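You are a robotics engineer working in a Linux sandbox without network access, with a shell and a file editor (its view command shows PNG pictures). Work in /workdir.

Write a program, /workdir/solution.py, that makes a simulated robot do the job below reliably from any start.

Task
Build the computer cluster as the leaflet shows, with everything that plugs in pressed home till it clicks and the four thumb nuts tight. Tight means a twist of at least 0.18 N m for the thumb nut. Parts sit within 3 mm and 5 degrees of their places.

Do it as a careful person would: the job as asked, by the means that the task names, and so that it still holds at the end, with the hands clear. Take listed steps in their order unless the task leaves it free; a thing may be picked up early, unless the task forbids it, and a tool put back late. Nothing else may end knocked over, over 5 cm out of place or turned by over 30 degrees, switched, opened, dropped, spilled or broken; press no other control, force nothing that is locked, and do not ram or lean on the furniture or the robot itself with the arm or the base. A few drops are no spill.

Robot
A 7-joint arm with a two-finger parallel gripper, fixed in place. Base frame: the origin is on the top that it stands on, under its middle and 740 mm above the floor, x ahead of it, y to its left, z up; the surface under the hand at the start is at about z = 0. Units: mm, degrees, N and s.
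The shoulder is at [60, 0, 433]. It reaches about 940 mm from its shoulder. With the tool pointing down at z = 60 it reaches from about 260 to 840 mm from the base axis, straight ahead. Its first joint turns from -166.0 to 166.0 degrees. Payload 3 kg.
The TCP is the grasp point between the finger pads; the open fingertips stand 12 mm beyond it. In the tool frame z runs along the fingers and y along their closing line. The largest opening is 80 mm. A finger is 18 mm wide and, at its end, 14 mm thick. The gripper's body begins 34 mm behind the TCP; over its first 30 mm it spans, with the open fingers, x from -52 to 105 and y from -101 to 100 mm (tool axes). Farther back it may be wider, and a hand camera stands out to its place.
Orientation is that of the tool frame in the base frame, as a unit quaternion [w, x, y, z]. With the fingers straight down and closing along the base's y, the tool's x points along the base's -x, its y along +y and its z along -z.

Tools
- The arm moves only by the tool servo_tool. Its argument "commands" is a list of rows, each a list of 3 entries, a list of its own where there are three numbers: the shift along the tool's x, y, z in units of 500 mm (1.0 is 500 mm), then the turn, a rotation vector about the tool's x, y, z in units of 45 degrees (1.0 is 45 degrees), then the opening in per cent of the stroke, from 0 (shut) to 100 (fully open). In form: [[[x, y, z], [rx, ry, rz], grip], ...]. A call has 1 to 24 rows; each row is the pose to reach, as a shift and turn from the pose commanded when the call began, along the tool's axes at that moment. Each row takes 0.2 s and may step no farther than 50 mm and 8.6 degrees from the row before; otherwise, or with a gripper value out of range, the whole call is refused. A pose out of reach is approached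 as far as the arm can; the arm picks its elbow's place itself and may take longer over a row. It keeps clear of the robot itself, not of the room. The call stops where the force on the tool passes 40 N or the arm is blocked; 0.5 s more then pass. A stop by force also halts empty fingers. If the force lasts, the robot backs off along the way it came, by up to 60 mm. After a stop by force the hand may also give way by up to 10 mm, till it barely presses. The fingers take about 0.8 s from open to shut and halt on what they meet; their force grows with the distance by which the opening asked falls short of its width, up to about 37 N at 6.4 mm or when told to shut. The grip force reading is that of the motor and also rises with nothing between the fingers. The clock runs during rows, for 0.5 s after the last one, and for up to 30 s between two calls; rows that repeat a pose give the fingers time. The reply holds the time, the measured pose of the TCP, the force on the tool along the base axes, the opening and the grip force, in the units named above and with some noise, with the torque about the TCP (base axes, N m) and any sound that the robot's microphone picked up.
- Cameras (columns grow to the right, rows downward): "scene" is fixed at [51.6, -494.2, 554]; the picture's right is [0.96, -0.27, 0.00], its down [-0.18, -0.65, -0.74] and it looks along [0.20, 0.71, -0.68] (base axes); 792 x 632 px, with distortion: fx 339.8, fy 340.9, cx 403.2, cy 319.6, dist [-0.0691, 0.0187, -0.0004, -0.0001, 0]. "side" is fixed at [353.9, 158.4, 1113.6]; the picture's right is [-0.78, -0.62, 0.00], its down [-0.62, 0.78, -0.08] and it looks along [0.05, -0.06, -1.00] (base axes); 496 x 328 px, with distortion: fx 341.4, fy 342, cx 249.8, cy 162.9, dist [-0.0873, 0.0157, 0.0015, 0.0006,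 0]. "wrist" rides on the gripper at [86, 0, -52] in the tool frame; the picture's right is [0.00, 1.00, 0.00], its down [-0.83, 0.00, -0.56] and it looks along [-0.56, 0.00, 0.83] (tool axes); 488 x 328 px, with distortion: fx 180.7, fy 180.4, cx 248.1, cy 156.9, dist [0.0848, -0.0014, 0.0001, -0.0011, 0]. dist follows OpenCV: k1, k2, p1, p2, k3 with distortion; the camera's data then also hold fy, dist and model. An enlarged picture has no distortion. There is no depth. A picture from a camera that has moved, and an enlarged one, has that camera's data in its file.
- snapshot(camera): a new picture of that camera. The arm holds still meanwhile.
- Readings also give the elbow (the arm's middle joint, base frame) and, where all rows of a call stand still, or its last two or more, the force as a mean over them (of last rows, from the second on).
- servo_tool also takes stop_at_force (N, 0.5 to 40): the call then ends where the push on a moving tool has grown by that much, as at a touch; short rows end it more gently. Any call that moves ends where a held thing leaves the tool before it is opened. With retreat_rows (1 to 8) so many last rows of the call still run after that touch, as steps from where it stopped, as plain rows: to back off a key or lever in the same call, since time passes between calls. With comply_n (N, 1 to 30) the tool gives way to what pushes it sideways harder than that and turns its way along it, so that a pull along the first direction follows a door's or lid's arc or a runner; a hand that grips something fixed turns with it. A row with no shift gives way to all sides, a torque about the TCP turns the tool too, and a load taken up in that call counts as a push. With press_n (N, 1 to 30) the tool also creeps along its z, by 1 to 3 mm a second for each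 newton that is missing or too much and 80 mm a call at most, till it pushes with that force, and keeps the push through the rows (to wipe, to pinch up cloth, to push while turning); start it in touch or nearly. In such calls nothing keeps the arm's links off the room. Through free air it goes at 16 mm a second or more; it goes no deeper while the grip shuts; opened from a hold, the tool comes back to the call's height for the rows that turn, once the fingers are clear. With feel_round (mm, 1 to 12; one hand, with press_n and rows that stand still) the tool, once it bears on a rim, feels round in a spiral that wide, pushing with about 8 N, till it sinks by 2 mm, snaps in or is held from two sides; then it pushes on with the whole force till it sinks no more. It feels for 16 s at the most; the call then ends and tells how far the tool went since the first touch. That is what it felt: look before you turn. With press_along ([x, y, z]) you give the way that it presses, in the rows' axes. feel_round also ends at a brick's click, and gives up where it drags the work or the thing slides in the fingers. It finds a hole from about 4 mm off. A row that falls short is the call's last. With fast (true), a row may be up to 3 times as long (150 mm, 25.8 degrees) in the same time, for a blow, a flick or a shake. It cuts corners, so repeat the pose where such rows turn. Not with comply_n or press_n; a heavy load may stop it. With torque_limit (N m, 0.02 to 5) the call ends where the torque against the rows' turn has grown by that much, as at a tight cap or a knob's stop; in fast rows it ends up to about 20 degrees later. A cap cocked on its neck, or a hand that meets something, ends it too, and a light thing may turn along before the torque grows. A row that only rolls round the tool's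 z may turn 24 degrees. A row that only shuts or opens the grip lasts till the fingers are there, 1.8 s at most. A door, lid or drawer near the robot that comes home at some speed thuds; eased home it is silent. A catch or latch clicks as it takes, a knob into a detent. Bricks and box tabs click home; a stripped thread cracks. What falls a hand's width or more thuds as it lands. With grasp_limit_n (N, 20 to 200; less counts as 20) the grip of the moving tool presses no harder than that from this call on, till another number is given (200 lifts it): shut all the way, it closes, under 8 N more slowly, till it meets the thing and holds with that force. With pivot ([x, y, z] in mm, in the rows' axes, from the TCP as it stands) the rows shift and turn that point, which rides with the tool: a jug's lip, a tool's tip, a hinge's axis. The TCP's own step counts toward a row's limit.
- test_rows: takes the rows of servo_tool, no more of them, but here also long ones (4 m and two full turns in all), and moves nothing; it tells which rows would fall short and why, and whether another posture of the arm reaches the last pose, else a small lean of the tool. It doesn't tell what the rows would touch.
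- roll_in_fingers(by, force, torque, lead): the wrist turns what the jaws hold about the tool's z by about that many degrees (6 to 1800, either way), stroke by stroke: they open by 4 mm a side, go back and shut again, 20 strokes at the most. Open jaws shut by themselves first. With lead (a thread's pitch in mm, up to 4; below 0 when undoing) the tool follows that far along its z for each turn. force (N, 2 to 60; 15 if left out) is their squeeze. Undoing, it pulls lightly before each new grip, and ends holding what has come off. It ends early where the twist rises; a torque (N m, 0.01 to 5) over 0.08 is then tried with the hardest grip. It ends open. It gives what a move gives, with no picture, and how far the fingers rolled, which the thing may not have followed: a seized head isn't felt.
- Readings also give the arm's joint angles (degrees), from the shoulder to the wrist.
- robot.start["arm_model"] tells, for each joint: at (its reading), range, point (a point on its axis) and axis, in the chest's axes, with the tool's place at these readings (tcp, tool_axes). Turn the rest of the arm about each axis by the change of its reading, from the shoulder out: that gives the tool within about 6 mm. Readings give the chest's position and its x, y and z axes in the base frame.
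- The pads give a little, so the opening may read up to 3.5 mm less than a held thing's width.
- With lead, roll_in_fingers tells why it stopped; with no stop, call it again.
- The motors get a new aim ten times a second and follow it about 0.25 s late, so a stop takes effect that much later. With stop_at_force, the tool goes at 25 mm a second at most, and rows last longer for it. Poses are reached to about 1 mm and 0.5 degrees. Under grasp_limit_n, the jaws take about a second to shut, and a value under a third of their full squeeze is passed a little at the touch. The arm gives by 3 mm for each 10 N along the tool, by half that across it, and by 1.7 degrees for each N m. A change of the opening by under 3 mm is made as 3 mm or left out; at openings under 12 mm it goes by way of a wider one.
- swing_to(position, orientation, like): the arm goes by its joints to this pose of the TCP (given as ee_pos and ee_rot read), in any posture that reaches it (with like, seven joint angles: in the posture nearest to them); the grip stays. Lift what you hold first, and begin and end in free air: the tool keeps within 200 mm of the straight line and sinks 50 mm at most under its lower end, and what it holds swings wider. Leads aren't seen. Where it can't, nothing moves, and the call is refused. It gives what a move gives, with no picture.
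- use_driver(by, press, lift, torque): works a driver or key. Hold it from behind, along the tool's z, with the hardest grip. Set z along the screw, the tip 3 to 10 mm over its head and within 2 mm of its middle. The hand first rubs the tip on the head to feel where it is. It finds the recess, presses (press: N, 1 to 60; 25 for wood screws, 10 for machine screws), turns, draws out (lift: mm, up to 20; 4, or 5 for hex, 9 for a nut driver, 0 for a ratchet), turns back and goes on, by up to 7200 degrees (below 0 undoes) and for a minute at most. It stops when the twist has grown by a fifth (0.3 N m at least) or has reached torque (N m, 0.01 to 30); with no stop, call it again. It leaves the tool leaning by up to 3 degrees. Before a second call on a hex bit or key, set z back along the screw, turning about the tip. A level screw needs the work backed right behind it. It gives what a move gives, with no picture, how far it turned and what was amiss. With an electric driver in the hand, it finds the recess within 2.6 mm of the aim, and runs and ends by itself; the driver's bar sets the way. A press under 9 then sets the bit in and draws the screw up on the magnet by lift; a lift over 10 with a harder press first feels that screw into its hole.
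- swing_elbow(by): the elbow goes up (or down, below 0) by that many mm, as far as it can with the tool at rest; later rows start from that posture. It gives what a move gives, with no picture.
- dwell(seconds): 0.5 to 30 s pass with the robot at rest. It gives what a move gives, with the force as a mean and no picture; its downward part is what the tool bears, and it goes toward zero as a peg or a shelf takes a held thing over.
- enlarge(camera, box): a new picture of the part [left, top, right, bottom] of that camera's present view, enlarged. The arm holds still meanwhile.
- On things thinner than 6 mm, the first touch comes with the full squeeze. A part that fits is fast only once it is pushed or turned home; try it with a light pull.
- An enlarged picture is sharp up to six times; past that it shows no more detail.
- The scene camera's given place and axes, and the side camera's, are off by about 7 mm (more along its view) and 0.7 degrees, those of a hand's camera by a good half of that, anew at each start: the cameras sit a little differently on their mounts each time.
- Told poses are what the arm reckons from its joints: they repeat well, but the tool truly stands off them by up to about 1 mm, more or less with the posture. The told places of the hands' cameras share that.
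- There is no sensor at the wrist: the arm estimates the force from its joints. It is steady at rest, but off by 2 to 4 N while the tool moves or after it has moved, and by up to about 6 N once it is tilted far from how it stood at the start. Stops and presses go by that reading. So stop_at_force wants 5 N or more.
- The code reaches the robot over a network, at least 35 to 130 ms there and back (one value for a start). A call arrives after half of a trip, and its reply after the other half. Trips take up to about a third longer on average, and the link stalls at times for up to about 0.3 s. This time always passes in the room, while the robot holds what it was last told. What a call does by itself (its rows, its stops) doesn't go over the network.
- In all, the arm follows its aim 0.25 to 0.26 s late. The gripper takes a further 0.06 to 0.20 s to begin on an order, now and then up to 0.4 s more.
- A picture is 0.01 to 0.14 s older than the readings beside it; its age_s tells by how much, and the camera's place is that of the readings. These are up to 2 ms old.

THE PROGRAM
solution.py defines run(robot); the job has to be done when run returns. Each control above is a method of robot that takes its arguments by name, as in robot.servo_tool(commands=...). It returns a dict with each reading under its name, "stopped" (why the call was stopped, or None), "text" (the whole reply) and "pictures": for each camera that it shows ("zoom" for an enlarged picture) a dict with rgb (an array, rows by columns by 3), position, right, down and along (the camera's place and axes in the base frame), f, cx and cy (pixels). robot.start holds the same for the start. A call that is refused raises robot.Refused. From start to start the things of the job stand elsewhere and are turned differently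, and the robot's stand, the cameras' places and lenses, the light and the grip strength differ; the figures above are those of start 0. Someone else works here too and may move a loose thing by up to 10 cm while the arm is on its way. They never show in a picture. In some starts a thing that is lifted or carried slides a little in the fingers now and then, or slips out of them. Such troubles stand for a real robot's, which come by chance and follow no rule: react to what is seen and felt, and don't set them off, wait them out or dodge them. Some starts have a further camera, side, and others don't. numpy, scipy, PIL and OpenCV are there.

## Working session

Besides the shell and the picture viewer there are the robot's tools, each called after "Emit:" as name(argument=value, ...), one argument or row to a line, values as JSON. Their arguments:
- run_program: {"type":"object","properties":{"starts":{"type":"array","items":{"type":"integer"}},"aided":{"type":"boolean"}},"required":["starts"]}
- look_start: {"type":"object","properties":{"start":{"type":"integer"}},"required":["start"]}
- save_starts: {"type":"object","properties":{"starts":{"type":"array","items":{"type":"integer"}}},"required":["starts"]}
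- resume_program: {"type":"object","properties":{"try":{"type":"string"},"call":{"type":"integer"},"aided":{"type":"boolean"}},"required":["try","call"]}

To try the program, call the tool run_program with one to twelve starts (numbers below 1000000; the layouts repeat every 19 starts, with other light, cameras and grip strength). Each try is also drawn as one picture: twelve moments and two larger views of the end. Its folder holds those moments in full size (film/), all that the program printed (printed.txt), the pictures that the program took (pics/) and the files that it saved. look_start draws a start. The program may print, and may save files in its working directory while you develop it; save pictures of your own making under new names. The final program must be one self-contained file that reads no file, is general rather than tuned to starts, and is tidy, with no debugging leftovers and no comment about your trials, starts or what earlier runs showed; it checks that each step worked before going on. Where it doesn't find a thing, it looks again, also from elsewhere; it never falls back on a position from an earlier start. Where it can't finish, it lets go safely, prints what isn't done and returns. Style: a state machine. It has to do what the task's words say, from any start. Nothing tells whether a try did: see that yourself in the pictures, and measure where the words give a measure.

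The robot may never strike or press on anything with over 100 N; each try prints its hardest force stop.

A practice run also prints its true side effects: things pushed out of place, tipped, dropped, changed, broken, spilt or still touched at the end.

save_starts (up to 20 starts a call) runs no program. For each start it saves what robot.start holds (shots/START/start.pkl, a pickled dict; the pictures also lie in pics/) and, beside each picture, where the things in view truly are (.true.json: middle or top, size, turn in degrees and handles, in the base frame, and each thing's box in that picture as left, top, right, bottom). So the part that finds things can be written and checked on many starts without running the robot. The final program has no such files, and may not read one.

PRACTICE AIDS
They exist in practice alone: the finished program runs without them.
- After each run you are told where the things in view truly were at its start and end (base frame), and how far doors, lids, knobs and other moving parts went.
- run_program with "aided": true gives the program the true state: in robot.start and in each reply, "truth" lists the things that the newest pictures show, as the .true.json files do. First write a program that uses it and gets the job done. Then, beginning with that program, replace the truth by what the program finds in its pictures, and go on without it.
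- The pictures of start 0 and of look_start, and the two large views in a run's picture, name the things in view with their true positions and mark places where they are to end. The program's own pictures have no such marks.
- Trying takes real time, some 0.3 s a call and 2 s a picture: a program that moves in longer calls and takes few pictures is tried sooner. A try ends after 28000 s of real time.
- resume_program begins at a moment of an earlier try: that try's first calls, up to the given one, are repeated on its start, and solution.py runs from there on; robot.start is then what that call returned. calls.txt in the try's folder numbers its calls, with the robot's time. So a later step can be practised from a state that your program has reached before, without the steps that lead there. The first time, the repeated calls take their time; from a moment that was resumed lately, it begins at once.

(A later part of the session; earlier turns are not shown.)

```bash
cd /workdir; ls; cd dev; wc -l p*.py x_log.py; git log --oneline | head -5; cat p0_base.py p1_models.py
```

```text
dev
pics
runs
shots
show_truth.py
solution.py
start0
   98 p0_base.py
  261 p1_models.py
  281 p2_vision.py
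  163 p3_search.py
  154 p4_body.py
  178 p5_room.py
  247 p6_plan.py
   80 p7_arm.py
  153 p8_eyes.py
  201 p9_job.py
   53 x_log.py
 1869 total
"""Builds the computer cluster of the leaflet with one arm and its wrist camera.

Every thing on the table has a model made of boxes and cylinders. The models are fitted to the
wrist camera's pictures, and grips and paths are planned among them. Plug-in parts that lie flat
are first stood up in their tray's holder and then taken again from above.
Units are mm, degrees and N; a pose is a 4 x 4 matrix.
"""
import itertools
from collections import namedtuple
from functools import cached_property, lru_cache

import cv2
import numpy as np
from scipy.optimize import least_squares
from scipy.spatial import ConvexHull
from scipy.spatial.transform import Rotation

cv2.setNumThreads(1)
EX, EY, EZ = AXES = np.eye(3)


# ----------------------------------------------------------------------------- poses

def unit(v):
    v = np.asarray(v, float)
    return v / np.maximum(np.linalg.norm(v, axis=-1, keepdims=True), 1e-9)


def pose(place=(0, 0, 0), axes=AXES):
    out = np.eye(4)
    out[:3, :3], out[:3, 3] = axes, place
    return out


def shift(x=0.0, y=0.0, z=0.0):
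    return pose((x, y, z))


def turn(axis, degrees):
    return pose(axes=Rotation.from_rotvec(unit(axis) * np.radians(degrees)).as_matrix())


def flat(x, y, z, yaw):
    return shift(x, y, z) @ turn(EZ, yaw)


def inverse(t):
    return np.linalg.inv(t)


def carry(t, points):
    """Points as a pose carries them; with several poses, one set of points for each."""
    return np.asarray(points) @ np.swapaxes(t[..., :3, :3], -1, -2) + (t[:3, 3] if t.ndim == 2 else t[:, None, :3, 3])


def lowest(t, points):
    """The height of the lowest of the carried points."""
    return (t[..., 2, :3] @ np.transpose(points)).min(-1) + t[..., 2, 3]


def moved(t, by):
    """The pose t, shifted along the base's axes."""
    return pose(t[:3, 3] + by, t[:3, :3])


def twist(t):
    """Shift and rotation vector of a pose."""
    return np.r_[t[:3, 3], Rotation.from_matrix(t[:3, :3]).as_rotvec(degrees=True)]


def untwist(v):
    return pose(v[:3], Rotation.from_rotvec(v[3:], degrees=True).as_matrix())


def apart(a, b):
    """Distance and angle between two poses."""
    v = twist(inverse(a) @ b)
    return np.linalg.norm(v[:3]), np.linalg.norm(v[3:])


def heading(v):
    return np.degrees(np.arctan2(v[1], v[0]))


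def angle(a, b):
    return np.degrees(np.arccos(np.clip(np.dot(unit(a), unit(b)), -1, 1)))


def spread(lo, hi, step):
    """The middles of equal cells, no longer than step, from lo to hi."""
    n = max(1, int(np.ceil((hi - lo) / step)))
    return lo + (np.arange(n) + 0.5) * (hi - lo) / n


def lattice(*ranges):
    return np.stack(np.meshgrid(*ranges, indexing="ij"), -1).reshape(-1, len(ranges))


# ----------------------------------------------------------------------------- models

class Solid:
    """A box, or an upright cylinder within that box. One without thickness is a mark on a face."""

    def __init__(self, x, y, z, colour=None, round=False, hard=True, edges=True, corner=1.0, bevel=0.0):
        lo, hi = np.array([r if np.ndim(r) else (r, r) for r in (x, y, z)], float).T
        self.lo, self.hi, self.middle, self.half = lo, hi, (lo + hi) / 2, (hi - lo) / 2
        self.mark = self.half.min() == 0
        self.colour, self.round, self.corner, self.edges, self.bevel = colour, round, corner + bevel, edges, bevel
        self.hard, self.corners = hard and not self.mark, lattice(*zip(lo, hi))

    def edge_samples(self, step):
        """Rows of point, tangent, the normals of both faces, a cylinder's radius for its outline, and the bevel."""
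        rows = []
        if self.round:
            radius = self.half[0]
            for a in spread(0, 2 * np.pi, min(step / radius, 0.6)):
                out = np.array([np.cos(a), np.sin(a), 0])
                for end in ([1] if self.mark else [-1, 1]):
                    point = self.middle + radius * out + end * self.half[2] * EZ
                    rows.append(np.r_[point, np.cross(EZ, out), end * EZ, EZ if self.mark else out, 0, self.bevel])
            if not self.mark:
                for z, side in lattice(spread(self.lo[2] + 1, self.hi[2] - 1, step), [-radius, radius]):
                    rows.append(np.r_[self.middle[:2], z, EZ, 0 * EZ, 0 * EZ, side, 0])
            return rows
        for k in range(3):
            if self.half[k] < self.corner + 0.7:
                continue
            i, j = (k + 1) % 3, (k + 2) % 3
            for a, b in itertools.product(*([-1, 1] if self.half[n] else [1] for n in (i, j))):
                normals = (a * AXES[i], b * AXES[j])
                if self.mark:
                    normals = (AXES[np.argmin(self.half)],) * 2
                for s in spread(self.corner - self.half[k], self.half[k] - self.corner, step):
                    point = self.middle + a * self.half[i] * AXES[i] + b * self.half[j] * AXES[j] + s * AXES[k]
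                    rows.append(np.r_[point, AXES[k], normals[0], normals[1], 0, self.bevel])
        return rows

    def skin_samples(self, step, rim=False):
        """Rows of point and normal all over the surface; with rim, out to the very edges."""
        def ticks(k, step=step):
            if rim:
                return np.linspace(self.lo[k], self.hi[k], int(np.ceil(2 * self.half[k] / step)) + 1)
            return spread(self.lo[k], self.hi[k], min(step, max(self.half[k], 2.5)))

        faces = []
        for k, side in itertools.product(range(3), (-1, 1)):
            if (self.mark and (self.half[k] or side < 0)) or (self.round and k < 2):
                continue
            points = lattice(*([self.middle[k] + side * self.half[k]] if n == k else ticks(n) for n in range(3)))
            if self.round:
                points = points[np.linalg.norm((points - self.middle)[:, :2], axis=1) < self.half[0]]
            faces.append(np.c_[points, np.tile(side * AXES[k], (len(points), 1))])
        if self.round and not self.mark:
            a, z = lattice(spread(0, 2 * np.pi, min(step / self.half[0], 0.8)), ticks(2)).T
            out = np.c_[np.cos(a), np.sin(a), 0 * a]
            faces.append(np.c_[self.middle[:2] + self.half[0] * out[:, :2], z, out])
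        return np.vstack(faces)


def about(middle, size):
    return middle - size / 2, middle + size / 2


def cylinder(x, y, diameter, z, colour=None, **more):
    return Solid(about(x, diameter), about(y, diameter), z, colour, round=True, **more)


def slotted(x, y, block, slot, z, colour, inside=None):
    """A socket or a tray's holder: a block with the mouth of a slot on its top."""
    return [Solid(about(x, block[0]), about(y, block[1]), z, colour),
            Solid(about(x, slot[0]), about(y, slot[1]), z[1], inside)]


class Model:
    """The shape and the colours of one kind of thing."""

    def __init__(self, solids, step):
        self.solids, self.step = solids, step
        hard = [s for s in solids if s.hard]
        self.middles, self.halves = np.array([s.middle for s in hard]), np.array([s.half for s in hard])
        self.rounds = np.array([s.round for s in hard])
        self.lo, self.hi = (self.middles - self.halves).min(0), (self.middles + self.halves).max(0)
        self.middle, self.radius = (self.lo + self.hi) / 2, np.linalg.norm(self.hi - self.lo) / 2
        self.corners = lattice(*zip(self.lo, self.hi))
        self.colours = sorted({s.colour for s in solids if s.colour})

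    def distance(self, points):
        """Signed distance of points, given in the model's frame, from its surface."""
        d = np.abs(points[..., None, :] - self.middles)
        d[..., self.rounds, :2] = np.linalg.norm(d[..., self.rounds, :2], axis=-1, keepdims=True) * [1, 0]
        d -= self.halves
        return (np.linalg.norm(np.maximum(d, 0), axis=-1) + np.minimum(d.max(-1), 0)).min(-1)

    def hides(self, points, eye):
        """Which points lie behind the model as seen from eye; all in the model's frame."""
        ray = eye - points
        slope = 1 / np.where(np.abs(ray) < 1e-6, 1e-6, ray)[:, None]
        start = points[:, None] - self.middles
        a, b = (-self.halves - start) * slope, (self.halves - start) * slope
        near, far = np.minimum(a, b).max(-1), np.maximum(a, b).min(-1)
        if self.rounds.any():
            s, r = start[:, self.rounds, :2], ray[:, None, :2]
            rr = (r * r).sum(-1) + 1e-9
            mid = -(s * r).sum(-1) / rr
            room = mid ** 2 - ((s * s).sum(-1) - self.halves[self.rounds, 0] ** 2) / rr
            half = np.sqrt(np.abs(room)) * np.sign(room)
            near[:, self.rounds] = np.maximum(near[:, self.rounds], mid - half)
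            far[:, self.rounds] = np.minimum(far[:, self.rounds], mid + half)
        return ((np.maximum(near, 0) < far) & (near < 1)).any(1)

    @cached_property
    def edges(self):
        rows = np.array([row for s in self.solids if s.edges for row in s.edge_samples(self.step)])
        return rows[(rows[:, 12] != 0) | (self.distance(rows[:, :3] + 0.1 * (rows[:, 6:9] + rows[:, 9:12])) > 0)]

    def edges_from(self, eye):
        """Points and tangents of the edges, which of them an eye sees, and the points lifted off the surface."""
        points, tangents, one, two, radius, bevel = np.split(self.edges, [3, 6, 9, 12, 13], axis=1)
        sight = unit(eye - points)
        side, first, second = unit(np.cross(tangents, sight)), (one * sight).sum(1), (two * sight).sum(1)
        lifted = points + side * radius + 0.1 * (one + two + side * np.sign(radius))
        crest = np.where((first * second < 0)[:, None], side * (side * (one + two)).sum(1, keepdims=True), one + two)
        points = points + side * radius + bevel * (unit(crest) - one - two)
        facing = (np.maximum(first, second) > 0.12) | (radius[:, 0] != 0)
        facing &= np.abs((tangents * sight).sum(1)) < 0.97
        facing[facing] = ~self.hides(lifted[facing], eye)
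        return points, tangents, facing, lifted

    @cached_property
    def skin(self):
        """Points, normals and colours on the faces that show a known colour."""
        rows, colours = [], []
        for k, solid in enumerate(self.solids):
            if solid.colour:
                own = solid.skin_samples(self.step * 1.4)
                own = own[self.distance(own[:, :3] + 0.1 * own[:, 3:]) > 0]
                for mark in self.solids[k + 1:]:
                    if mark.mark:
                        own = own[(np.abs(own[:, :3] - mark.middle) > mark.half + 0.5).any(1)]
                rows.append(own)
                colours += [solid.colour] * len(own)
        rows = np.vstack(rows)
        return rows[:, :3], rows[:, 3:], np.array(colours)

    @lru_cache(maxsize=None)
    def look_from(self, direction, most):
        """What shows from a direction: short pieces of edges as starts and ends, and patches as colour, points and weight."""
        def thinned(points, count):
            points = points[np.random.default_rng(0).permutation(len(points))[:int(count) + 2]]
            return np.float32(np.c_[points, np.ones(len(points))].T)

        eye = self.middle + unit(direction) * (300 + 2 * self.radius)
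        rims, tangents, shown, _ = self.edges_from(eye)
        points, normals, colours = self.skin
        seen = (normals * unit(eye - points)).sum(1) > 0.25
        seen[seen] = ~self.hides((points + 0.1 * normals)[seen], eye)
        names, counts = np.unique(colours[seen], return_counts=True)
        weights = np.minimum(counts, 12) * np.where(names == "pale", 0.4, 1.0) * counts ** 0.25
        patches = [(name, thinned(points[seen & (colours == name)], 0.6 * most * weight), weight)
                   for name, weight in zip(names, weights / max(weights.sum(), 1))]
        most *= 2 if self.radius > 100 else 1
        return thinned(rims[shown], most), thinned((rims + tangents)[shown], most), patches

    @cached_property
    def shell(self):
        """Points all over the surface, for clearances."""
        points = np.vstack([s.skin_samples(np.clip(s.half.max() / 4, 3.5, 14), rim=True)[:, :3]
                            for s in self.solids if s.hard])
        return points[self.distance(points) > -0.3].astype(np.float32)


CARD_COLOURS = ("red", "yellow", "blue", "purple")
STUDS = lattice([-101.0, 101.0], [-51.0, 51.0])
BOARD_SEAT, STUD_TOP, BOARD_TOP, SOCKET_TOP, HOLDER_TOP, DECK_TOP = 16.0, 90.0, 1.6, 11.6, 14.0, 3.0
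CARD_SOCKETS = {colour: (-72.0 + 40 * k, 22.0) for k, colour in enumerate(CARD_COLOURS)}
DRIVE_SOCKETS = [(x, -36.0) for x, _ in CARD_SOCKETS.values()]
POWER_SOCKET, FUSE_SOCKET = (83.0, 14.0), (83.0, -26.0)
CARD_HOLDERS = [(x, 26.2) for x in (-72.0, -24.0, 24.0, 72.0)]
DRIVE_HOLDERS = [(x, -38.0) for x, _ in CARD_HOLDERS]
POWER_HOLDER, FUSE_HOLDER = (94.0, 24.0), (94.0, -30.0)


def card_model(colour):
    """Like all plug-in parts it stands along z with its tab below z = 0. Its fins face +x."""
    fins = [Solid(12.2, about(y, 1.9), (0, 35.8), colour) for y in (-10.6, 0, 10.6)]
    return Model([Solid((0.75, 12.2), (-22.1, 22.1), (0, 35.8), colour), Solid((-0.75, 0.75), (-28, 28), (0, 42), colour),
                  Solid((-0.75, 0.75), (-22.3, 8.9), (-7, 0), "brass"), Solid((-0.75, 0.75), (11.1, 22.3), (-7, 0), "brass"),
                  Solid((-3.7, -0.75), (-18, 18), (4, 36), edges=False)] + fins, 5)


def board_model():
    top = (BOARD_TOP, SOCKET_TOP)
    solids = [Solid((-111, 111), (-61, 61), (0, BOARD_TOP), "green", corner=5)]
    solids += [cylinder(x, y, 6.6, BOARD_TOP) for x, y in STUDS]
    for colour, (x, y) in CARD_SOCKETS.items():
        solids += slotted(x, y, (13.2, 54), (3.8, 46.5), top, colour)
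    for x, y in DRIVE_SOCKETS:
        solids += slotted(x, y, (10.8, 30), (5.3, 22.4), top, "black")
    solids += slotted(*POWER_SOCKET, (14.2, 36.2), (5.5, 27.5), top, "pale")
    return Model(solids + slotted(*FUSE_SOCKET, (10.2, 24.2), (3.5, 17.7), top, "orange"), 8)


def card_tray_model():
    solids = [Solid((-98.3, 98.3), (-61, 61), (1.5, 3.5), "dark", corner=6)]
    for card, drive in zip(CARD_HOLDERS, DRIVE_HOLDERS):
        solids += slotted(*card, (30, 62), (3.1, 46.8), (3.5, HOLDER_TOP), "dark")
        solids += slotted(*drive, (20, 36), (4.2, 21.7), (3.5, HOLDER_TOP), "dark")
    return Model(solids, 8)


def power_tray_model():
    solids = [Solid((-116.3, 116.3), (-55.2, 55.2), (1.5, 3.5), "dark", corner=6)]
    solids += slotted(*POWER_HOLDER, (26, 44), (5.4, 27.8), (3.5, HOLDER_TOP), "dark")
    solids += slotted(*FUSE_HOLDER, (14, 26), (2.2, 18), (3.5, HOLDER_TOP), "dark")
    return Model(solids + [cylinder(x, 28, 5.6, (3.5, 17.5)) for x in (-94, -48, -2, 44)], 6)


def base_model():
    solids = [Solid((-117.6, 117.6), (-67.8, 67.8), (0.5, 9.5), "steel", corner=8)]
    for x, y in STUDS:
        solids += [cylinder(x, y, 12.7, (9.5, BOARD_SEAT)), cylinder(x, y, 5.4, (BOARD_SEAT, 76)),
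                   cylinder(x, y, 6, (76, 87.7)), cylinder(x, y, 3.5, (87.7, STUD_TOP))]
    return Model(solids, 6)


def deck_model():
    solids = [Solid((-7, 7), (-32, 32), (DECK_TOP, 23), "black", corner=4),
              Solid((-111, 111), (-61, 61), (0, DECK_TOP), "pale", corner=6)]
    solids += [Solid(about(x, 50), (-25, 25), (DECK_TOP, 13), "grille", corner=4) for x in (-54.5, 54.5)]
    return Model(solids + [cylinder(x, y, 6.6, DECK_TOP) for x, y in STUDS], 8)


def leaflet_model():
    """An A3 sheet; y runs up from the middle of its lower edge."""
    cells = [Solid((x, x + 101), (93, 268), 0, corner=3) for x in (-202, -101, 0, 101)]
    drawings = [Solid(about(x, 46), about(y, 16), 0, "green", edges=False) for x, y in ((-48, 222), (52, 208), (153, 208))]
    prop = [Solid((-190, 190), (0.65 * depth, 297 - 1.55 * depth), (-depth, -2), edges=False) for depth in (40, 80, 120)]
    return Model([Solid((-210, 210), (0, 297), (-2, 0)), *prop, Solid((-202, 202), (8, 181), 0), *cells, *drawings,
                  Solid((39, 158), (13, 84), 0), *(cylinder(x, y, 10, 0, "brass") for x, y in lattice([47, 150], [20, 77]))], 12)


MODELS = {
    **{colour: card_model(colour) for colour in CARD_COLOURS},
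    "drive": Model([Solid((-5.1, 5.1), (-14.65, 14.65), (0, 36.1), "pale", bevel=0.9),
                    Solid((-1.3, 1.3), (-10.3, 10.3), (-6, 0), "black", bevel=0.4), Solid(5.1, (-12.2, 12.2), (12.1, 28.2)),
                    Solid(5.1, (-10, 10), (14.5, 25.5), "print", edges=False)], 3.5),
    "power": Model([Solid((-10, 10), (-19, 19), (0, 26.5), "pale", bevel=1.2),
                    *(Solid((-1.6, 1.6), y, (-5.7, 0), "black", bevel=0.3) for y in ((-13.4, 3.8), (6.6, 13.4))),
                    Solid((-5, 5), (4, 14), 26.5, "green"), Solid(10, (-12, 12), (7, 19), "print", edges=False)], 3.5),
    "fuse": Model([Solid((-3.4, 3.4), (-9.2, 9.2), (0, 13), "orange"), Solid((-0.5, 0.5), (-8.2, 8.2), (-6, 0), "pale")], 2),
    "spacer": Model([cylinder(0, 0, 15, (0, 60), "black")], 3),
    "nut": Model([cylinder(0, 0, 25.4, (5, 16), "brass"), cylinder(0, 0, 14, (0, 5), edges=False),
                  cylinder(0, 0, 6.4, 16)], 4),
    "board": board_model(), "deck": deck_model(), "base": base_model(),
    "card tray": card_tray_model(), "power tray": power_tray_model(), "leaflet": leaflet_model(),
    "stand": Model([Solid((-180, 147), (-127, 217), (68, 100)), Solid((-200, -180), (-127, 217), (100, 900))], 12),
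}

bash: git: command not found
```

```bash
cd /workdir/dev; cat p7_arm.py p8_eyes.py
```

```text
# ----------------------------------------------------------------------------- the robot's controls

class Fault(Exception):
    """A step did not work."""


class Arm:
    """Sends the robot its orders and keeps its last readings."""

    def __init__(self, robot):
        self.robot, self.chain, self.grip = robot, Chain(robot.start), 100.0
        self.read(robot.start)
        self.lens = robot.start["pictures"]["wrist"]
        self.mount = np.eye(4)
        self.seat = inverse(self.tool) @ View(self.lens, self.mount, self.tool, self.opening).told
        self.still = True

    def read(self, reply):
        w, x, y, z = reply["ee_rot"]
        self.tool = pose(reply["ee_pos"], Rotation.from_quat([x, y, z, w]).as_matrix())
        self.q, self.opening = np.array(reply["joint angles"]), reply["grip_width"]
        self.reply, self.still = reply, False
        return reply

    def rows(self, twists, **how):
        commands = [[(v[:3] / 500).tolist(), (v[3:] / 45).tolist(), self.grip] for v in np.array(twists, float)]
        return self.read(self.robot.servo_tool(commands=commands, **how))

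    def step(self, way, pace=40.0, rest=0, **how):
        """Moves straight by a twist in the tool's frame, pace mm to a row, and rests for some rows."""
        count = np.ceil(max(np.linalg.norm(way[:3]) / pace, np.linalg.norm(way[3:]) / min(8, pace / 2), 1))
        count = int(min(count, 24 - rest))
        return self.rows([way * min(k / count, 1) for k in range(1, count + rest + 1)], **how)

    def glide(self, goal, pace=40.0, rest=0, **how):
        return self.step(twist(inverse(self.tool) @ goal), pace, rest, **how)

    def settle(self, goal, **how):
        """Moves to a pose, and corrects what the servo leaves of the way."""
        for _ in range(3):
            if np.all(np.array(apart(self.tool, goal)) < (0.15, 0.12)) or self.glide(goal, 20, 1, **how)["stopped"]:
                break

    def wait(self, rows=1, **how):
        return self.rows(np.zeros((rows, 6)), **how)

    def set_jaws(self, opening, **how):
        self.grip = float(np.clip(100 * opening / STROKE, 0, 100))
        self.wait(2, **how)

    def swing(self, goal, q):
        x, y, z, w = Rotation.from_matrix(goal[:3, :3]).as_quat()
        return self.read(self.robot.swing_to(position=goal[:3, 3].tolist(), orientation=[w, x, y, z], like=q.tolist()))

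    def pixel(self, points, tool):
        """Where points show in the camera's plain picture."""
        c = carry(inverse(tool @ self.seat @ self.mount), points)
        ray = c[..., :2] / np.maximum(c[..., 2:], 1)
        bulge = 1 + self.lens["dist"][0] * (ray * ray).sum(-1, keepdims=True)
        return ray * bulge * self.lens["f"] + [self.lens["cx"], self.lens["cy"]]

    def picture(self, pixel, zoom):
        """An enlarged picture round a pixel of the plain one."""
        if not self.still:
            self.wait()
        size = np.array(self.lens["rgb"].shape[1::-1])
        half = size / np.clip(zoom, 1.05, 6) / 2
        middle = np.clip(pixel, half, size - half)
        box = np.r_[middle - half, middle + half].round().astype(int).tolist()
        reply = self.robot.enlarge(camera="wrist", box=box)
        self.still = True
        return View(reply["pictures"]["zoom"], self.mount, self.tool, self.opening)

    def picture_of(self, points):
        """The closest picture that holds all these points."""
        pixels, size = self.pixel(points, self.tool), self.lens["rgb"].shape[1::-1]
        lo, hi = np.clip(pixels.min(0), 0, size), np.clip(pixels.max(0), 0, size)
        return self.picture((lo + hi) / 2, (size / (hi - lo + 6)).min())


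# ----------------------------------------------------------------------------- going and looking

LEANS = [np.eye(4)] + [turn(carry(turn(EZ, azimuth), EX), lean) for lean in (20, 40) for azimuth in range(0, 360, 60)]


class Worker(Arm):
    """The arm in its room: it gets about and looks at things."""

    def __init__(self, robot):
        super().__init__(robot)
        self.room, self.white = Room(self.chain), None
        self.load, self.width = None, 0.0

    def travel(self, goal, q):
        stops = self.room.route(self.q, q, self.opening, self.load)
        if stops is None:
            raise Fault("no free way")
        for stop, tool in [(stop, self.chain.tool(stop)) for stop in stops[:-1]] + [(q, goal)]:
            self.swing(tool, stop)
            self.check_load()
            if apart(self.tool, tool)[0] > 10:
                raise Fault("the arm was stopped on its way")

    def check_load(self):
        if self.load and self.opening < self.width - 4:
            raise Fault(f"the {self.load[0].kind} is not in the fingers")

    def picture(self, pixel, zoom):
        view = super().picture(pixel, zoom)
        view.prepare(self.white, self.room.hidden)
        return view

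    def survey(self, station, tiles, places, reach=640):
        """Pictures of some places from high above a station, out to some reach; tiles of them fill the camera's width."""
        views, size = [], np.array(self.lens["rgb"].shape[1::-1])
        out = (station - self.chain.shoulder) * [1, 1, 0]
        eye = self.chain.shoulder * [1, 1, 0] + unit(out) * np.clip(np.linalg.norm(out), 330, 520) + 530 * EZ
        tools = [pointing(0 * EZ, heading(out) + roll) for roll in (-95, 0, 95)]
        tools = np.array([moved(tool, eye - (tool @ self.seat)[:3, 3]) for tool in tools])
        tools = tools[np.argsort(np.linalg.norm(tools[:, :3, 0] - self.tool[:3, 0], axis=1))]
        places = places[~self.room.hidden(places, eye) & (np.linalg.norm((places - eye)[:, :2], axis=1) < reach)]
        pixels = np.array([self.pixel(places, tool) for tool in tools])
        aside = np.abs(pixels / size - [0.5, 0.4]).max(-1)
        for tool, row in zip(tools, aside):
            row += hand_at(STROKE).hides(carry(inverse(tool), places), self.seat[:3, 3], 4)
        covered = aside.min(0) > 0.5
        for k, tool in enumerate(tools):
            (q,), (cost,) = self.room.follow([[tool]], self.q)
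            if cost == np.inf or (~covered & (aside.argmin(0) == k)).sum() < 3:
                continue
            self.travel(tool, q)
            for tile in lattice(*(spread(0, end, end / tiles) for end in size)):
                seen = (np.abs(pixels[k] - tile) <= size / tiles / 2).all(1) & (aside[k] < 1)
                if (seen & ~covered & (aside.argmin(0) == k)).sum() > 2:
                    views.append(self.picture(tile, 0.94 * tiles))
                    covered |= seen
        return views

    def look_round(self, points, height, count):
        """Pictures of some points from several sides, the TCP about height away from them."""
        middle, views = points.mean(0), []
        tools = np.array([moved(lean @ pointing(height * EZ, yaw), middle) for lean in LEANS for yaw in range(0, 360, 45)])
        tools = tools[self.room.air(tools, self.opening, self.load) > 15]
        eyes = (tools @ self.seat)[:, :3, 3]
        cost = np.array([6 * self.room.hidden(points, eye).mean() for eye in eyes]) + 3 * (1 + tools[:, 2, 2])
        for _ in range(count):
            q, effort = self.room.follow(tools[:, None], self.q)
            best = np.argmin(cost + effort)
            if cost[best] + effort[best] == np.inf:
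                raise Fault("no place to look from")
            self.travel(tools[best], q[best])
            views.append(self.picture_of(points))
            cost += np.array([max(0, 36 - angle(eye - middle, eyes[best] - middle)) / 6 for eye in eyes])
        return views

    def calibrate(self, board):
        """Finds how the camera sits on its mount, from pictures of the board."""
        model, views = board.model, self.look_round(board.corners, 250, 4) + self.look_round(board.corners, 150, 4)
        for reach in (10.0, 3.0, 1.5):
            marks, fits = model.corners * [0.6, 0.6, 1], []
            for view in views:
                at = polish(model, board.at, [view], (reach / 2,) * 3 + (0.01, 0.01, reach / 5), 0.4 * reach) if reach > 5 else board.at
                at, support = fit(model, at, [view], (30, 30, 30, 1, 1, 30), min(reach, 4))
                fits.append((view.project(carry(at, marks)), support / view.scale(board.middle)))

            def errors(x):
                at, rows = board.at @ untwist(x[6:]), []
                for view, (pixels, weight) in zip(views, fits):
                    view.aim(untwist(x[:6]))
                    rows += list(weight * (view.project(carry(at, marks)) - pixels).ravel())
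                return np.r_[rows, x[:6] / [20, 20, 20, 2, 2, 2], 0.5 * carry(at, model.corners[::2])[:, 2]]

            x = least_squares(errors, np.r_[twist(self.mount), np.zeros(6)], loss="soft_l1", f_scale=0.2).x
            miss = np.median(np.abs(errors(x)))
            self.mount, board.at = untwist(x[:6]), board.at @ untwist(x[6:])
        log('calib', x[:6], miss, np.array([w * v.scale(board.middle) for v, (_, w) in zip(views, fits)]))
        return miss < 0.4

    def find(self, wanted, views, rests=1, places=None):
        """Adds to the room the things of some kinds that these pictures show."""
        for view in views:
            view.discount(self.room.things)
        found = hunt(wanted, rests, places or self.room.places, views, self.room.things)
        self.room.things += found
        return found


    def look_closely(self, thing):
        """Measures a thing anew from near by. Gives whether it is still about where it was believed to be."""
        kind, model, others = thing.kind, thing.model, [other for other in self.room.but(thing)]
        if kind in FURNITURE:
            views, scatter = self.look_round(thing.corners, 200, 3), (3, 3, 0.01, 0.01, 0.01, 1.5)
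        else:
            views, scatter = self.look_round(thing.middle + lattice([-1, 1], [-1, 1], [0]) * (model.radius + 12), 125, 2), (3, 3, 3, 5, 5, 5)
        for view in views:
            view.discount(others)
        found = judged(kind, polish(model, thing.at, views, scatter, 2, lambda poses: oddness(kind, poses)), views, others)
        if found.score < SURE and kind not in FURNITURE:
            found = best_of([found, recognise(kind, rests_of(kind), thing.middle, views, others)])
        keep(f'close {kind}', views, [found])
        log('close', kind, found.middle, round(found.score, 2), 'moved', np.array(apart(thing.at, found.at)), 'up', found.at[2])
        if found.score < 0.5:
            return False
        self.room.shift(thing, levelled(found) if kind not in FURNITURE else found.at)
        thing.doubt, thing.score = 0.0, found.score
        return True

    def glance(self, thing, spot, doubt, reach=2.5):
        """The pose of a thing that best fits one picture of some points from where the hand is, and how well it fits."""
        view = self.picture_of(spot)
        if self.load:
            self.load[0].at = self.tool @ inverse(self.load[1])
        covers = [other for other in self.room.but(thing) if other.distance(np.linspace(view.eye, spot.mean(0), 5)).min() < 80]
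        at, support = fit(thing.model, thing.at, [view], doubt, reach, covers, pose(spot.mean(0), thing.root.at[:3, :3] if thing.kind in FURNITURE else AXES))
        keep(f'glance {thing.kind}', [view], [Thing(thing.kind, at)] + ([self.load[0]] if self.load else []))
        log('glance', thing.kind, round(support, 2), carry(at @ inverse(thing.at), spot.mean(0)) - spot.mean(0), twist(inverse(thing.at) @ at)[3:])
        return at, support

    def feel_load(self):
        """Measures how the thing lies between the fingers. Gives how well that fits the picture."""
        thing, grip = self.load
        at = self.tool @ inverse(grip)
        view = self.picture_of(carry(at, thing.model.corners))
        doubt = (2, 0.3, 2, 0.4, 3, 0.4)
        slid = polish(thing.model, at, [view], (4, 0.1, 4, 0.1, 6, 0.1), 1.5, axes=self.tool[:3, :3])
        fits = [fit(thing.model, start, [view], doubt, reach, frame=self.tool) for start, reach in ((at, 1.5), (slid, 2))]
        thing.at, support = fits[fits[1][1] > fits[0][1] + 0.04]
        self.load = thing, inverse(thing.at) @ self.tool
        keep(f'load {thing.kind}', [view], [thing])
        log('load', thing.kind, np.array([f[1] for f in fits]), twist(inverse(self.tool) @ thing.at @ grip), 'width', self.opening)
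        return support
```

```bash
cd /workdir/dev; cat p9_job.py x_log.py
```

```text
# ----------------------------------------------------------------------------- the job

STOCK = [{"deck": 1}, {"base": 1}, {"card tray": 1}, {"power tray": 1}, *({colour: 1} for colour in CARD_COLOURS),
         {"nut": 4}, {"fuse": 1}, {"drive": 4, "power": 1}, {"spacer": 4}]
SPACER_FOOT = BOARD_SEAT + BOARD_TOP
DECK_FOOT = SPACER_FOOT + 60
NUT_FOOT = DECK_FOOT + DECK_TOP


def leaflet_steps(room):
    """The steps in their order, each a list of a kind of part and its site."""
    def socket(kind, place):
        return kind, Site("goal", board, shift(*place, SOCKET_TOP) @ alike(kind), -MODELS[kind].lo[2])

    def on_studs(kind, at):
        return kind, Site("goal", base, at @ alike(kind), STUD_TOP - at[2, 3])

    (base,), (board,) = room.of("base"), room.of("board")
    side = max(HALF_TURNS, key=lambda side: (base.at @ side)[:, 1] @ room.table[:, 1])
    return [[on_studs("board", side @ shift(z=BOARD_SEAT))],
            [socket(colour, place) for colour, place in CARD_SOCKETS.items()],
            [socket("drive", place) for place in DRIVE_SOCKETS],
            [socket("fuse", FUSE_SOCKET)], [socket("power", POWER_SOCKET)],
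            [on_studs("spacer", shift(*stud, SPACER_FOOT)) for stud in STUDS],
            [on_studs("deck", shift(z=DECK_FOOT))],
            [on_studs("nut", shift(*stud, NUT_FOOT)) for stud in STUDS]]


class Builder(Worker):
    """The state machine. Each state is a method that gives the next one."""

    def __init__(self, robot):
        super().__init__(robot)
        self.steps, self.thing, self.goals, self.move, self.stop = [], None, [], None, None

    def run(self, state):
        while state:
            mark(self, state)
            try:
                state = state()
            except (Fault, self.robot.Refused) as fault:
                log('FAULT', fault)
                state = None

    def take_stock(self):
        room = self.room
        self.glide(moved(self.tool, 100 * EZ))
        views = self.survey(np.array([400, 100, 0]), 2, room.places(25), 2000)
        self.white = table_colour(views)
        for view in views:
            view.prepare(self.white, room.hidden)
        self.find({"leaflet": 1}, views)
        views = [view for x in (300, 0, -300) for view in self.survey(carry(room.table, [x, -170, 0]), 5, room.places(25))]
        self.white = table_colour(views)
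        for view in views:
            view.prepare(self.white, room.hidden)
        board, = self.find({"board": 1}, views)
        self.calibrate(board)
        board.doubt = 0.0
        for view in views:
            view.aim(self.mount)
        for wanted in STOCK:
            self.find(wanted, views, 2 if "spacer" in wanted else 1)
        self.steps = leaflet_steps(room)
        return self.choose

    def open_sites(self):
        """What is left of the first step that is not done."""
        filled = [thing.site for thing in self.room.things]
        return next(filter(None, ([(kind, site) for kind, site in step if site not in filled] for step in self.steps)), [])

    def choose(self):
        """Finds the next move, for a part of the present step or for what is in its way."""
        room, wanted = self.room, self.open_sites()
        if not wanted:
            return None
        parts = [thing for thing in room.of(*dict(wanted)) if thing.loose]
        if not parts:
            return None
        thing = min(parts, key=lambda part: (not part.site, len(room.over(part)), -part.moves, part.doubt, -part.score))
        waiting = []
        while not thing.doubt:
            self.goals = [site for kind, site in wanted if kind == thing.kind][:1]
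            blockers = [other for other in room.over(thing) if other not in waiting]
            if not blockers:
                self.move = next_move(room, thing, self.goals, self.q)
                if not self.move:
                    raise Fault(f"no way to move the {thing.kind}")
                host = self.move.stops[1].site.host
                if host and host.doubt:
                    thing = host
                    break
                blockers = [other for stop in self.move.stops for other in stop.blockers]
            if not blockers:
                self.thing = thing
                return self.pick
            waiting.append(thing)
            thing = blockers[0]
        self.thing = thing
        return self.inspect

    def inspect(self):
        if not self.look_closely(self.thing):
            self.room.things.remove(self.thing)
        return self.choose

    def hover(self, stop, grip, height):
        tool = stop.at @ grip
        return moved(tool, way_up(tool) * height)

    def pick(self):
        thing, (_, grip, self.width, (start, _)) = self.thing, self.move
        log('PICK', thing.kind, describe(self.move))
        thing.at = start.at
        self.set_jaws(self.width + 2 * PLAY)
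        self.travel(self.hover(start, grip, HOVER), start.q)
        at, support = self.glance(thing, thing.corners, (2, 2, 0.3, 0.3, 0.3, 2))
        if support < 0.35:
            thing.doubt = 3.0
            return self.choose
        tool = at @ grip
        self.settle(moved(tool, way_up(tool) * 22), stop_at_force=10)
        if self.glide(tool, rest=1, stop_at_force=10)["stopped"]:
            raise Fault("the fingers met something")
        log('at grip', twist(inverse(tool) @ self.tool))
        self.set_jaws(0)
        neighbours, thing.at, thing.site = self.room.near(thing, 4), at, None
        self.load = thing, grip
        self.check_load()
        self.glide(moved(self.tool, way_up(tool) * HOVER), 10)
        self.check_load()
        for other in neighbours:
            other.doubt = 3.0 if other.loose else other.doubt
        self.feel_load()
        self.stop = self.move.stops[1]
        return self.bring

    def bring(self):
        thing, grip = self.load
        self.travel(self.hover(self.stop, grip, self.stop.site.depth + HOVER), self.stop.q)
        return self.align if self.stop.site.host else self.put_down

    def put_down(self):
        self.feel_load()
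        thing, grip = self.load
        self.glide(self.hover(self.stop, grip, 8), 20)
        self.glide(self.hover(self.stop, grip, -0.5), 2, stop_at_force=6)
        thing.moves += 1
        return self.release

    def align(self):
        thing, site = self.load[0], self.stop.site
        local = inverse(site.host.at) @ self.stop.at
        local = min(site.local, key=lambda other: np.abs(other - local).sum())
        for height in (25, 4):
            self.settle(site.host.at @ local @ shift(z=site.depth + height) @ self.load[1], stop_at_force=10)
            self.feel_load()
            span = np.maximum(thing.model.hi - thing.model.middle, 30) + 10
            spot = carry(site.host.at @ local, lattice([-span[0], span[0]], [-span[1], span[1]], [0, site.depth]))
            at, support = self.glance(site.host, spot, (1.5, 1.5, 0.4, 0.1, 0.1, 0.5))
            self.room.shift(site.host, at)
        self.stop = self.stop._replace(at=site.host.at @ local)
        return self.insert

    def insert(self):
        (thing, grip), site = self.load, self.stop.site
        self.settle(self.stop.at @ shift(z=site.depth + 2) @ grip)
        self.glide(self.stop.at @ grip, 2, stop_at_force=6)
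        log('inserted', twist(inverse(self.stop.at) @ self.tool @ inverse(grip)))
        if site.use == "goal" and thing.kind in PLUGS:
            self.wait(10, press_n=28)
            log('pressed', twist(inverse(self.stop.at) @ self.tool @ inverse(grip)))
        if (inverse(self.stop.at) @ self.tool @ inverse(grip))[2, 3] > site.depth - 3 and thing.kind != "nut":
            self.feel_load()
            raise Fault("not in")
        thing.site = site
        return self.tighten if thing.kind == "nut" else self.release

    def tighten(self):
        for _ in range(4):
            self.read(self.robot.roll_in_fingers(by=1800, force=15, torque=0.25, lead=1.0))
            log('rolled', self.reply["text"], twist(inverse(self.stop.at) @ self.tool @ inverse(self.load[1])))
            if self.reply["stopped"]:
                break
        return self.release

    def release(self):
        thing, grip = self.load
        thing.at, self.load = self.stop.at if thing.site else self.tool @ inverse(grip), None
        self.set_jaws(self.width + 2 * PLAY)
        self.glide(moved(self.tool, way_up(self.tool) * (self.stop.site.depth + HOVER)), 15)
        at, support = self.glance(thing, thing.corners, (1, 1, 1, 1, 1, 1))
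        thing.doubt = 0.0 if thing.site and support > 0.4 or not thing.loose else 3.0
        if thing.kind == "board":
            thing.at = at
        return self.choose


def run(robot):
    builder = Builder(robot)
    builder.run(builder.take_stock)
import pickle, time, os, io, glob, resource
np.set_printoptions(precision=2, suppress=True, linewidth=200)
LOG = open('log.txt', 'w'); T0 = time.time(); NOW = {'calls': 0, 'pics': 0, 'time': 0}
os.makedirs('k', exist_ok=True)
def log(*a):
    print(*a, file=LOG, flush=True)
def describe(m):
    out = f'{m.cost:.1f} w{m.width:.0f} tcp{np.round(m.grip[:3,3]).astype(int)} -> {m.stops[-1].site.use}'
    for st in m.stops:
        tool = st.at @ m.grip; out += f' {np.degrees(np.arccos(-tool[2,2].clip(-1,1)))*np.sign(tool[2,0]+1e-3):.0f}° {st.at[:3,3].round()}'
    return out
class Pk(pickle.Pickler):
    def persistent_id(self, o):
        if isinstance(o, Model): return ('model', next(k for k, m in MODELS.items() if m is o))
        if isinstance(o, type) and globals().get(o.__name__) is o and o.__module__ == Thing.__module__: return ('class', o.__name__)
        if isinstance(o, Timed): return ('robot', 0)
class Up(pickle.Unpickler):
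    def persistent_load(self, p):
        return MODELS[p[1]] if p[0] == 'model' else globals()[p[1]] if p[0] == 'class' else NOW['robot']
def keep(name, views, things):
    keys = ('rgb','f','centre','size','told','tool','opening','camera','eye','axes','white'); NOW['pics'] += 1
    pickle.dump(([{k: x for k, x in v.__dict__.items() if k in keys} for v in views], [(t.kind, t.at) for t in things],
                 [(t.kind, t.at) for t in NOW['builder'].room.things]), open(f"k/{NOW['pics']:04d}_{name.replace(' ', '_')}.pkl", 'wb'))
    print(f"[{NOW['pics']}]", end=' ', file=LOG)
def mark(builder, state):
    NOW['builder'] = builder
    log(f"== {state.__name__} call {NOW['calls']} t {NOW['time']:.0f} wall {time.time()-T0:.0f} cpu {time.process_time():.0f} {resource.getrusage(0).ru_maxrss//1000}MB")
    os.makedirs('ck', exist_ok=True)
    Pk(open(f"ck/{NOW['calls']}_{NOW['time']:.2f}_{NOW['pics']:04d}.pkl", 'wb')).dump((builder, state.__name__, NOW['calls'], builder.reply['ee_pos']))
class Timed:
    def __init__(self, robot):
        self.robot, self.start, self.Refused = robot, robot.start, robot.Refused
    def __getattr__(self, name):
        def call(**k):
            try: r = getattr(self.robot, name)(**k)
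            finally: NOW['calls'] += 1
            NOW['time'] = r.get('time', NOW['time'])
            odd = {n: x for n, x in r.items() if x and n not in ('time','ee_pos','ee_rot','force','torque','grip_width','gripper_force','joint angles','elbow','chest position','chest axes','text','pictures')}
            if odd: log('   !', NOW['calls'], name, {n: x for n, x in k.items() if n not in ('commands', 'position', 'orientation', 'like')}, odd, r.get('force'))
            with open('replies.txt', 'a') as f: print(NOW['calls'], name, {n: x for n, x in k.items() if n != 'commands'}, np.array(k['commands'][-1][0]) * 500 if 'commands' in k else '', r['text'].replace('\n', ' | '), file=f)
            return r
        return call
plain_run = run
def run(robot):
    NOW['robot'] = Timed(robot); NOW['time'] = robot.start['time']
    if robot.start['time'] < 1: return plain_run(NOW['robot'])
    for f in sorted(glob.glob(f"/workdir/runs/*/ck/*_{robot.start['time']:.2f}_*.pkl"), key=lambda f: (f.split('/')[3], f))[::-1]:
        builder, state, NOW['calls'], place = Up(open(f, 'rb')).load()
        if np.abs(np.array(place) - robot.start.get('ee_pos', place)).max() < 1: break
    else: raise SystemExit('no checkpoint')
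    log('resumed', f); NOW['builder'] = builder
    for k, x in Builder.__dict__.get('FRESH', {}).items(): builder.__dict__.setdefault(k, x)
    builder.run(getattr(builder, state))
```

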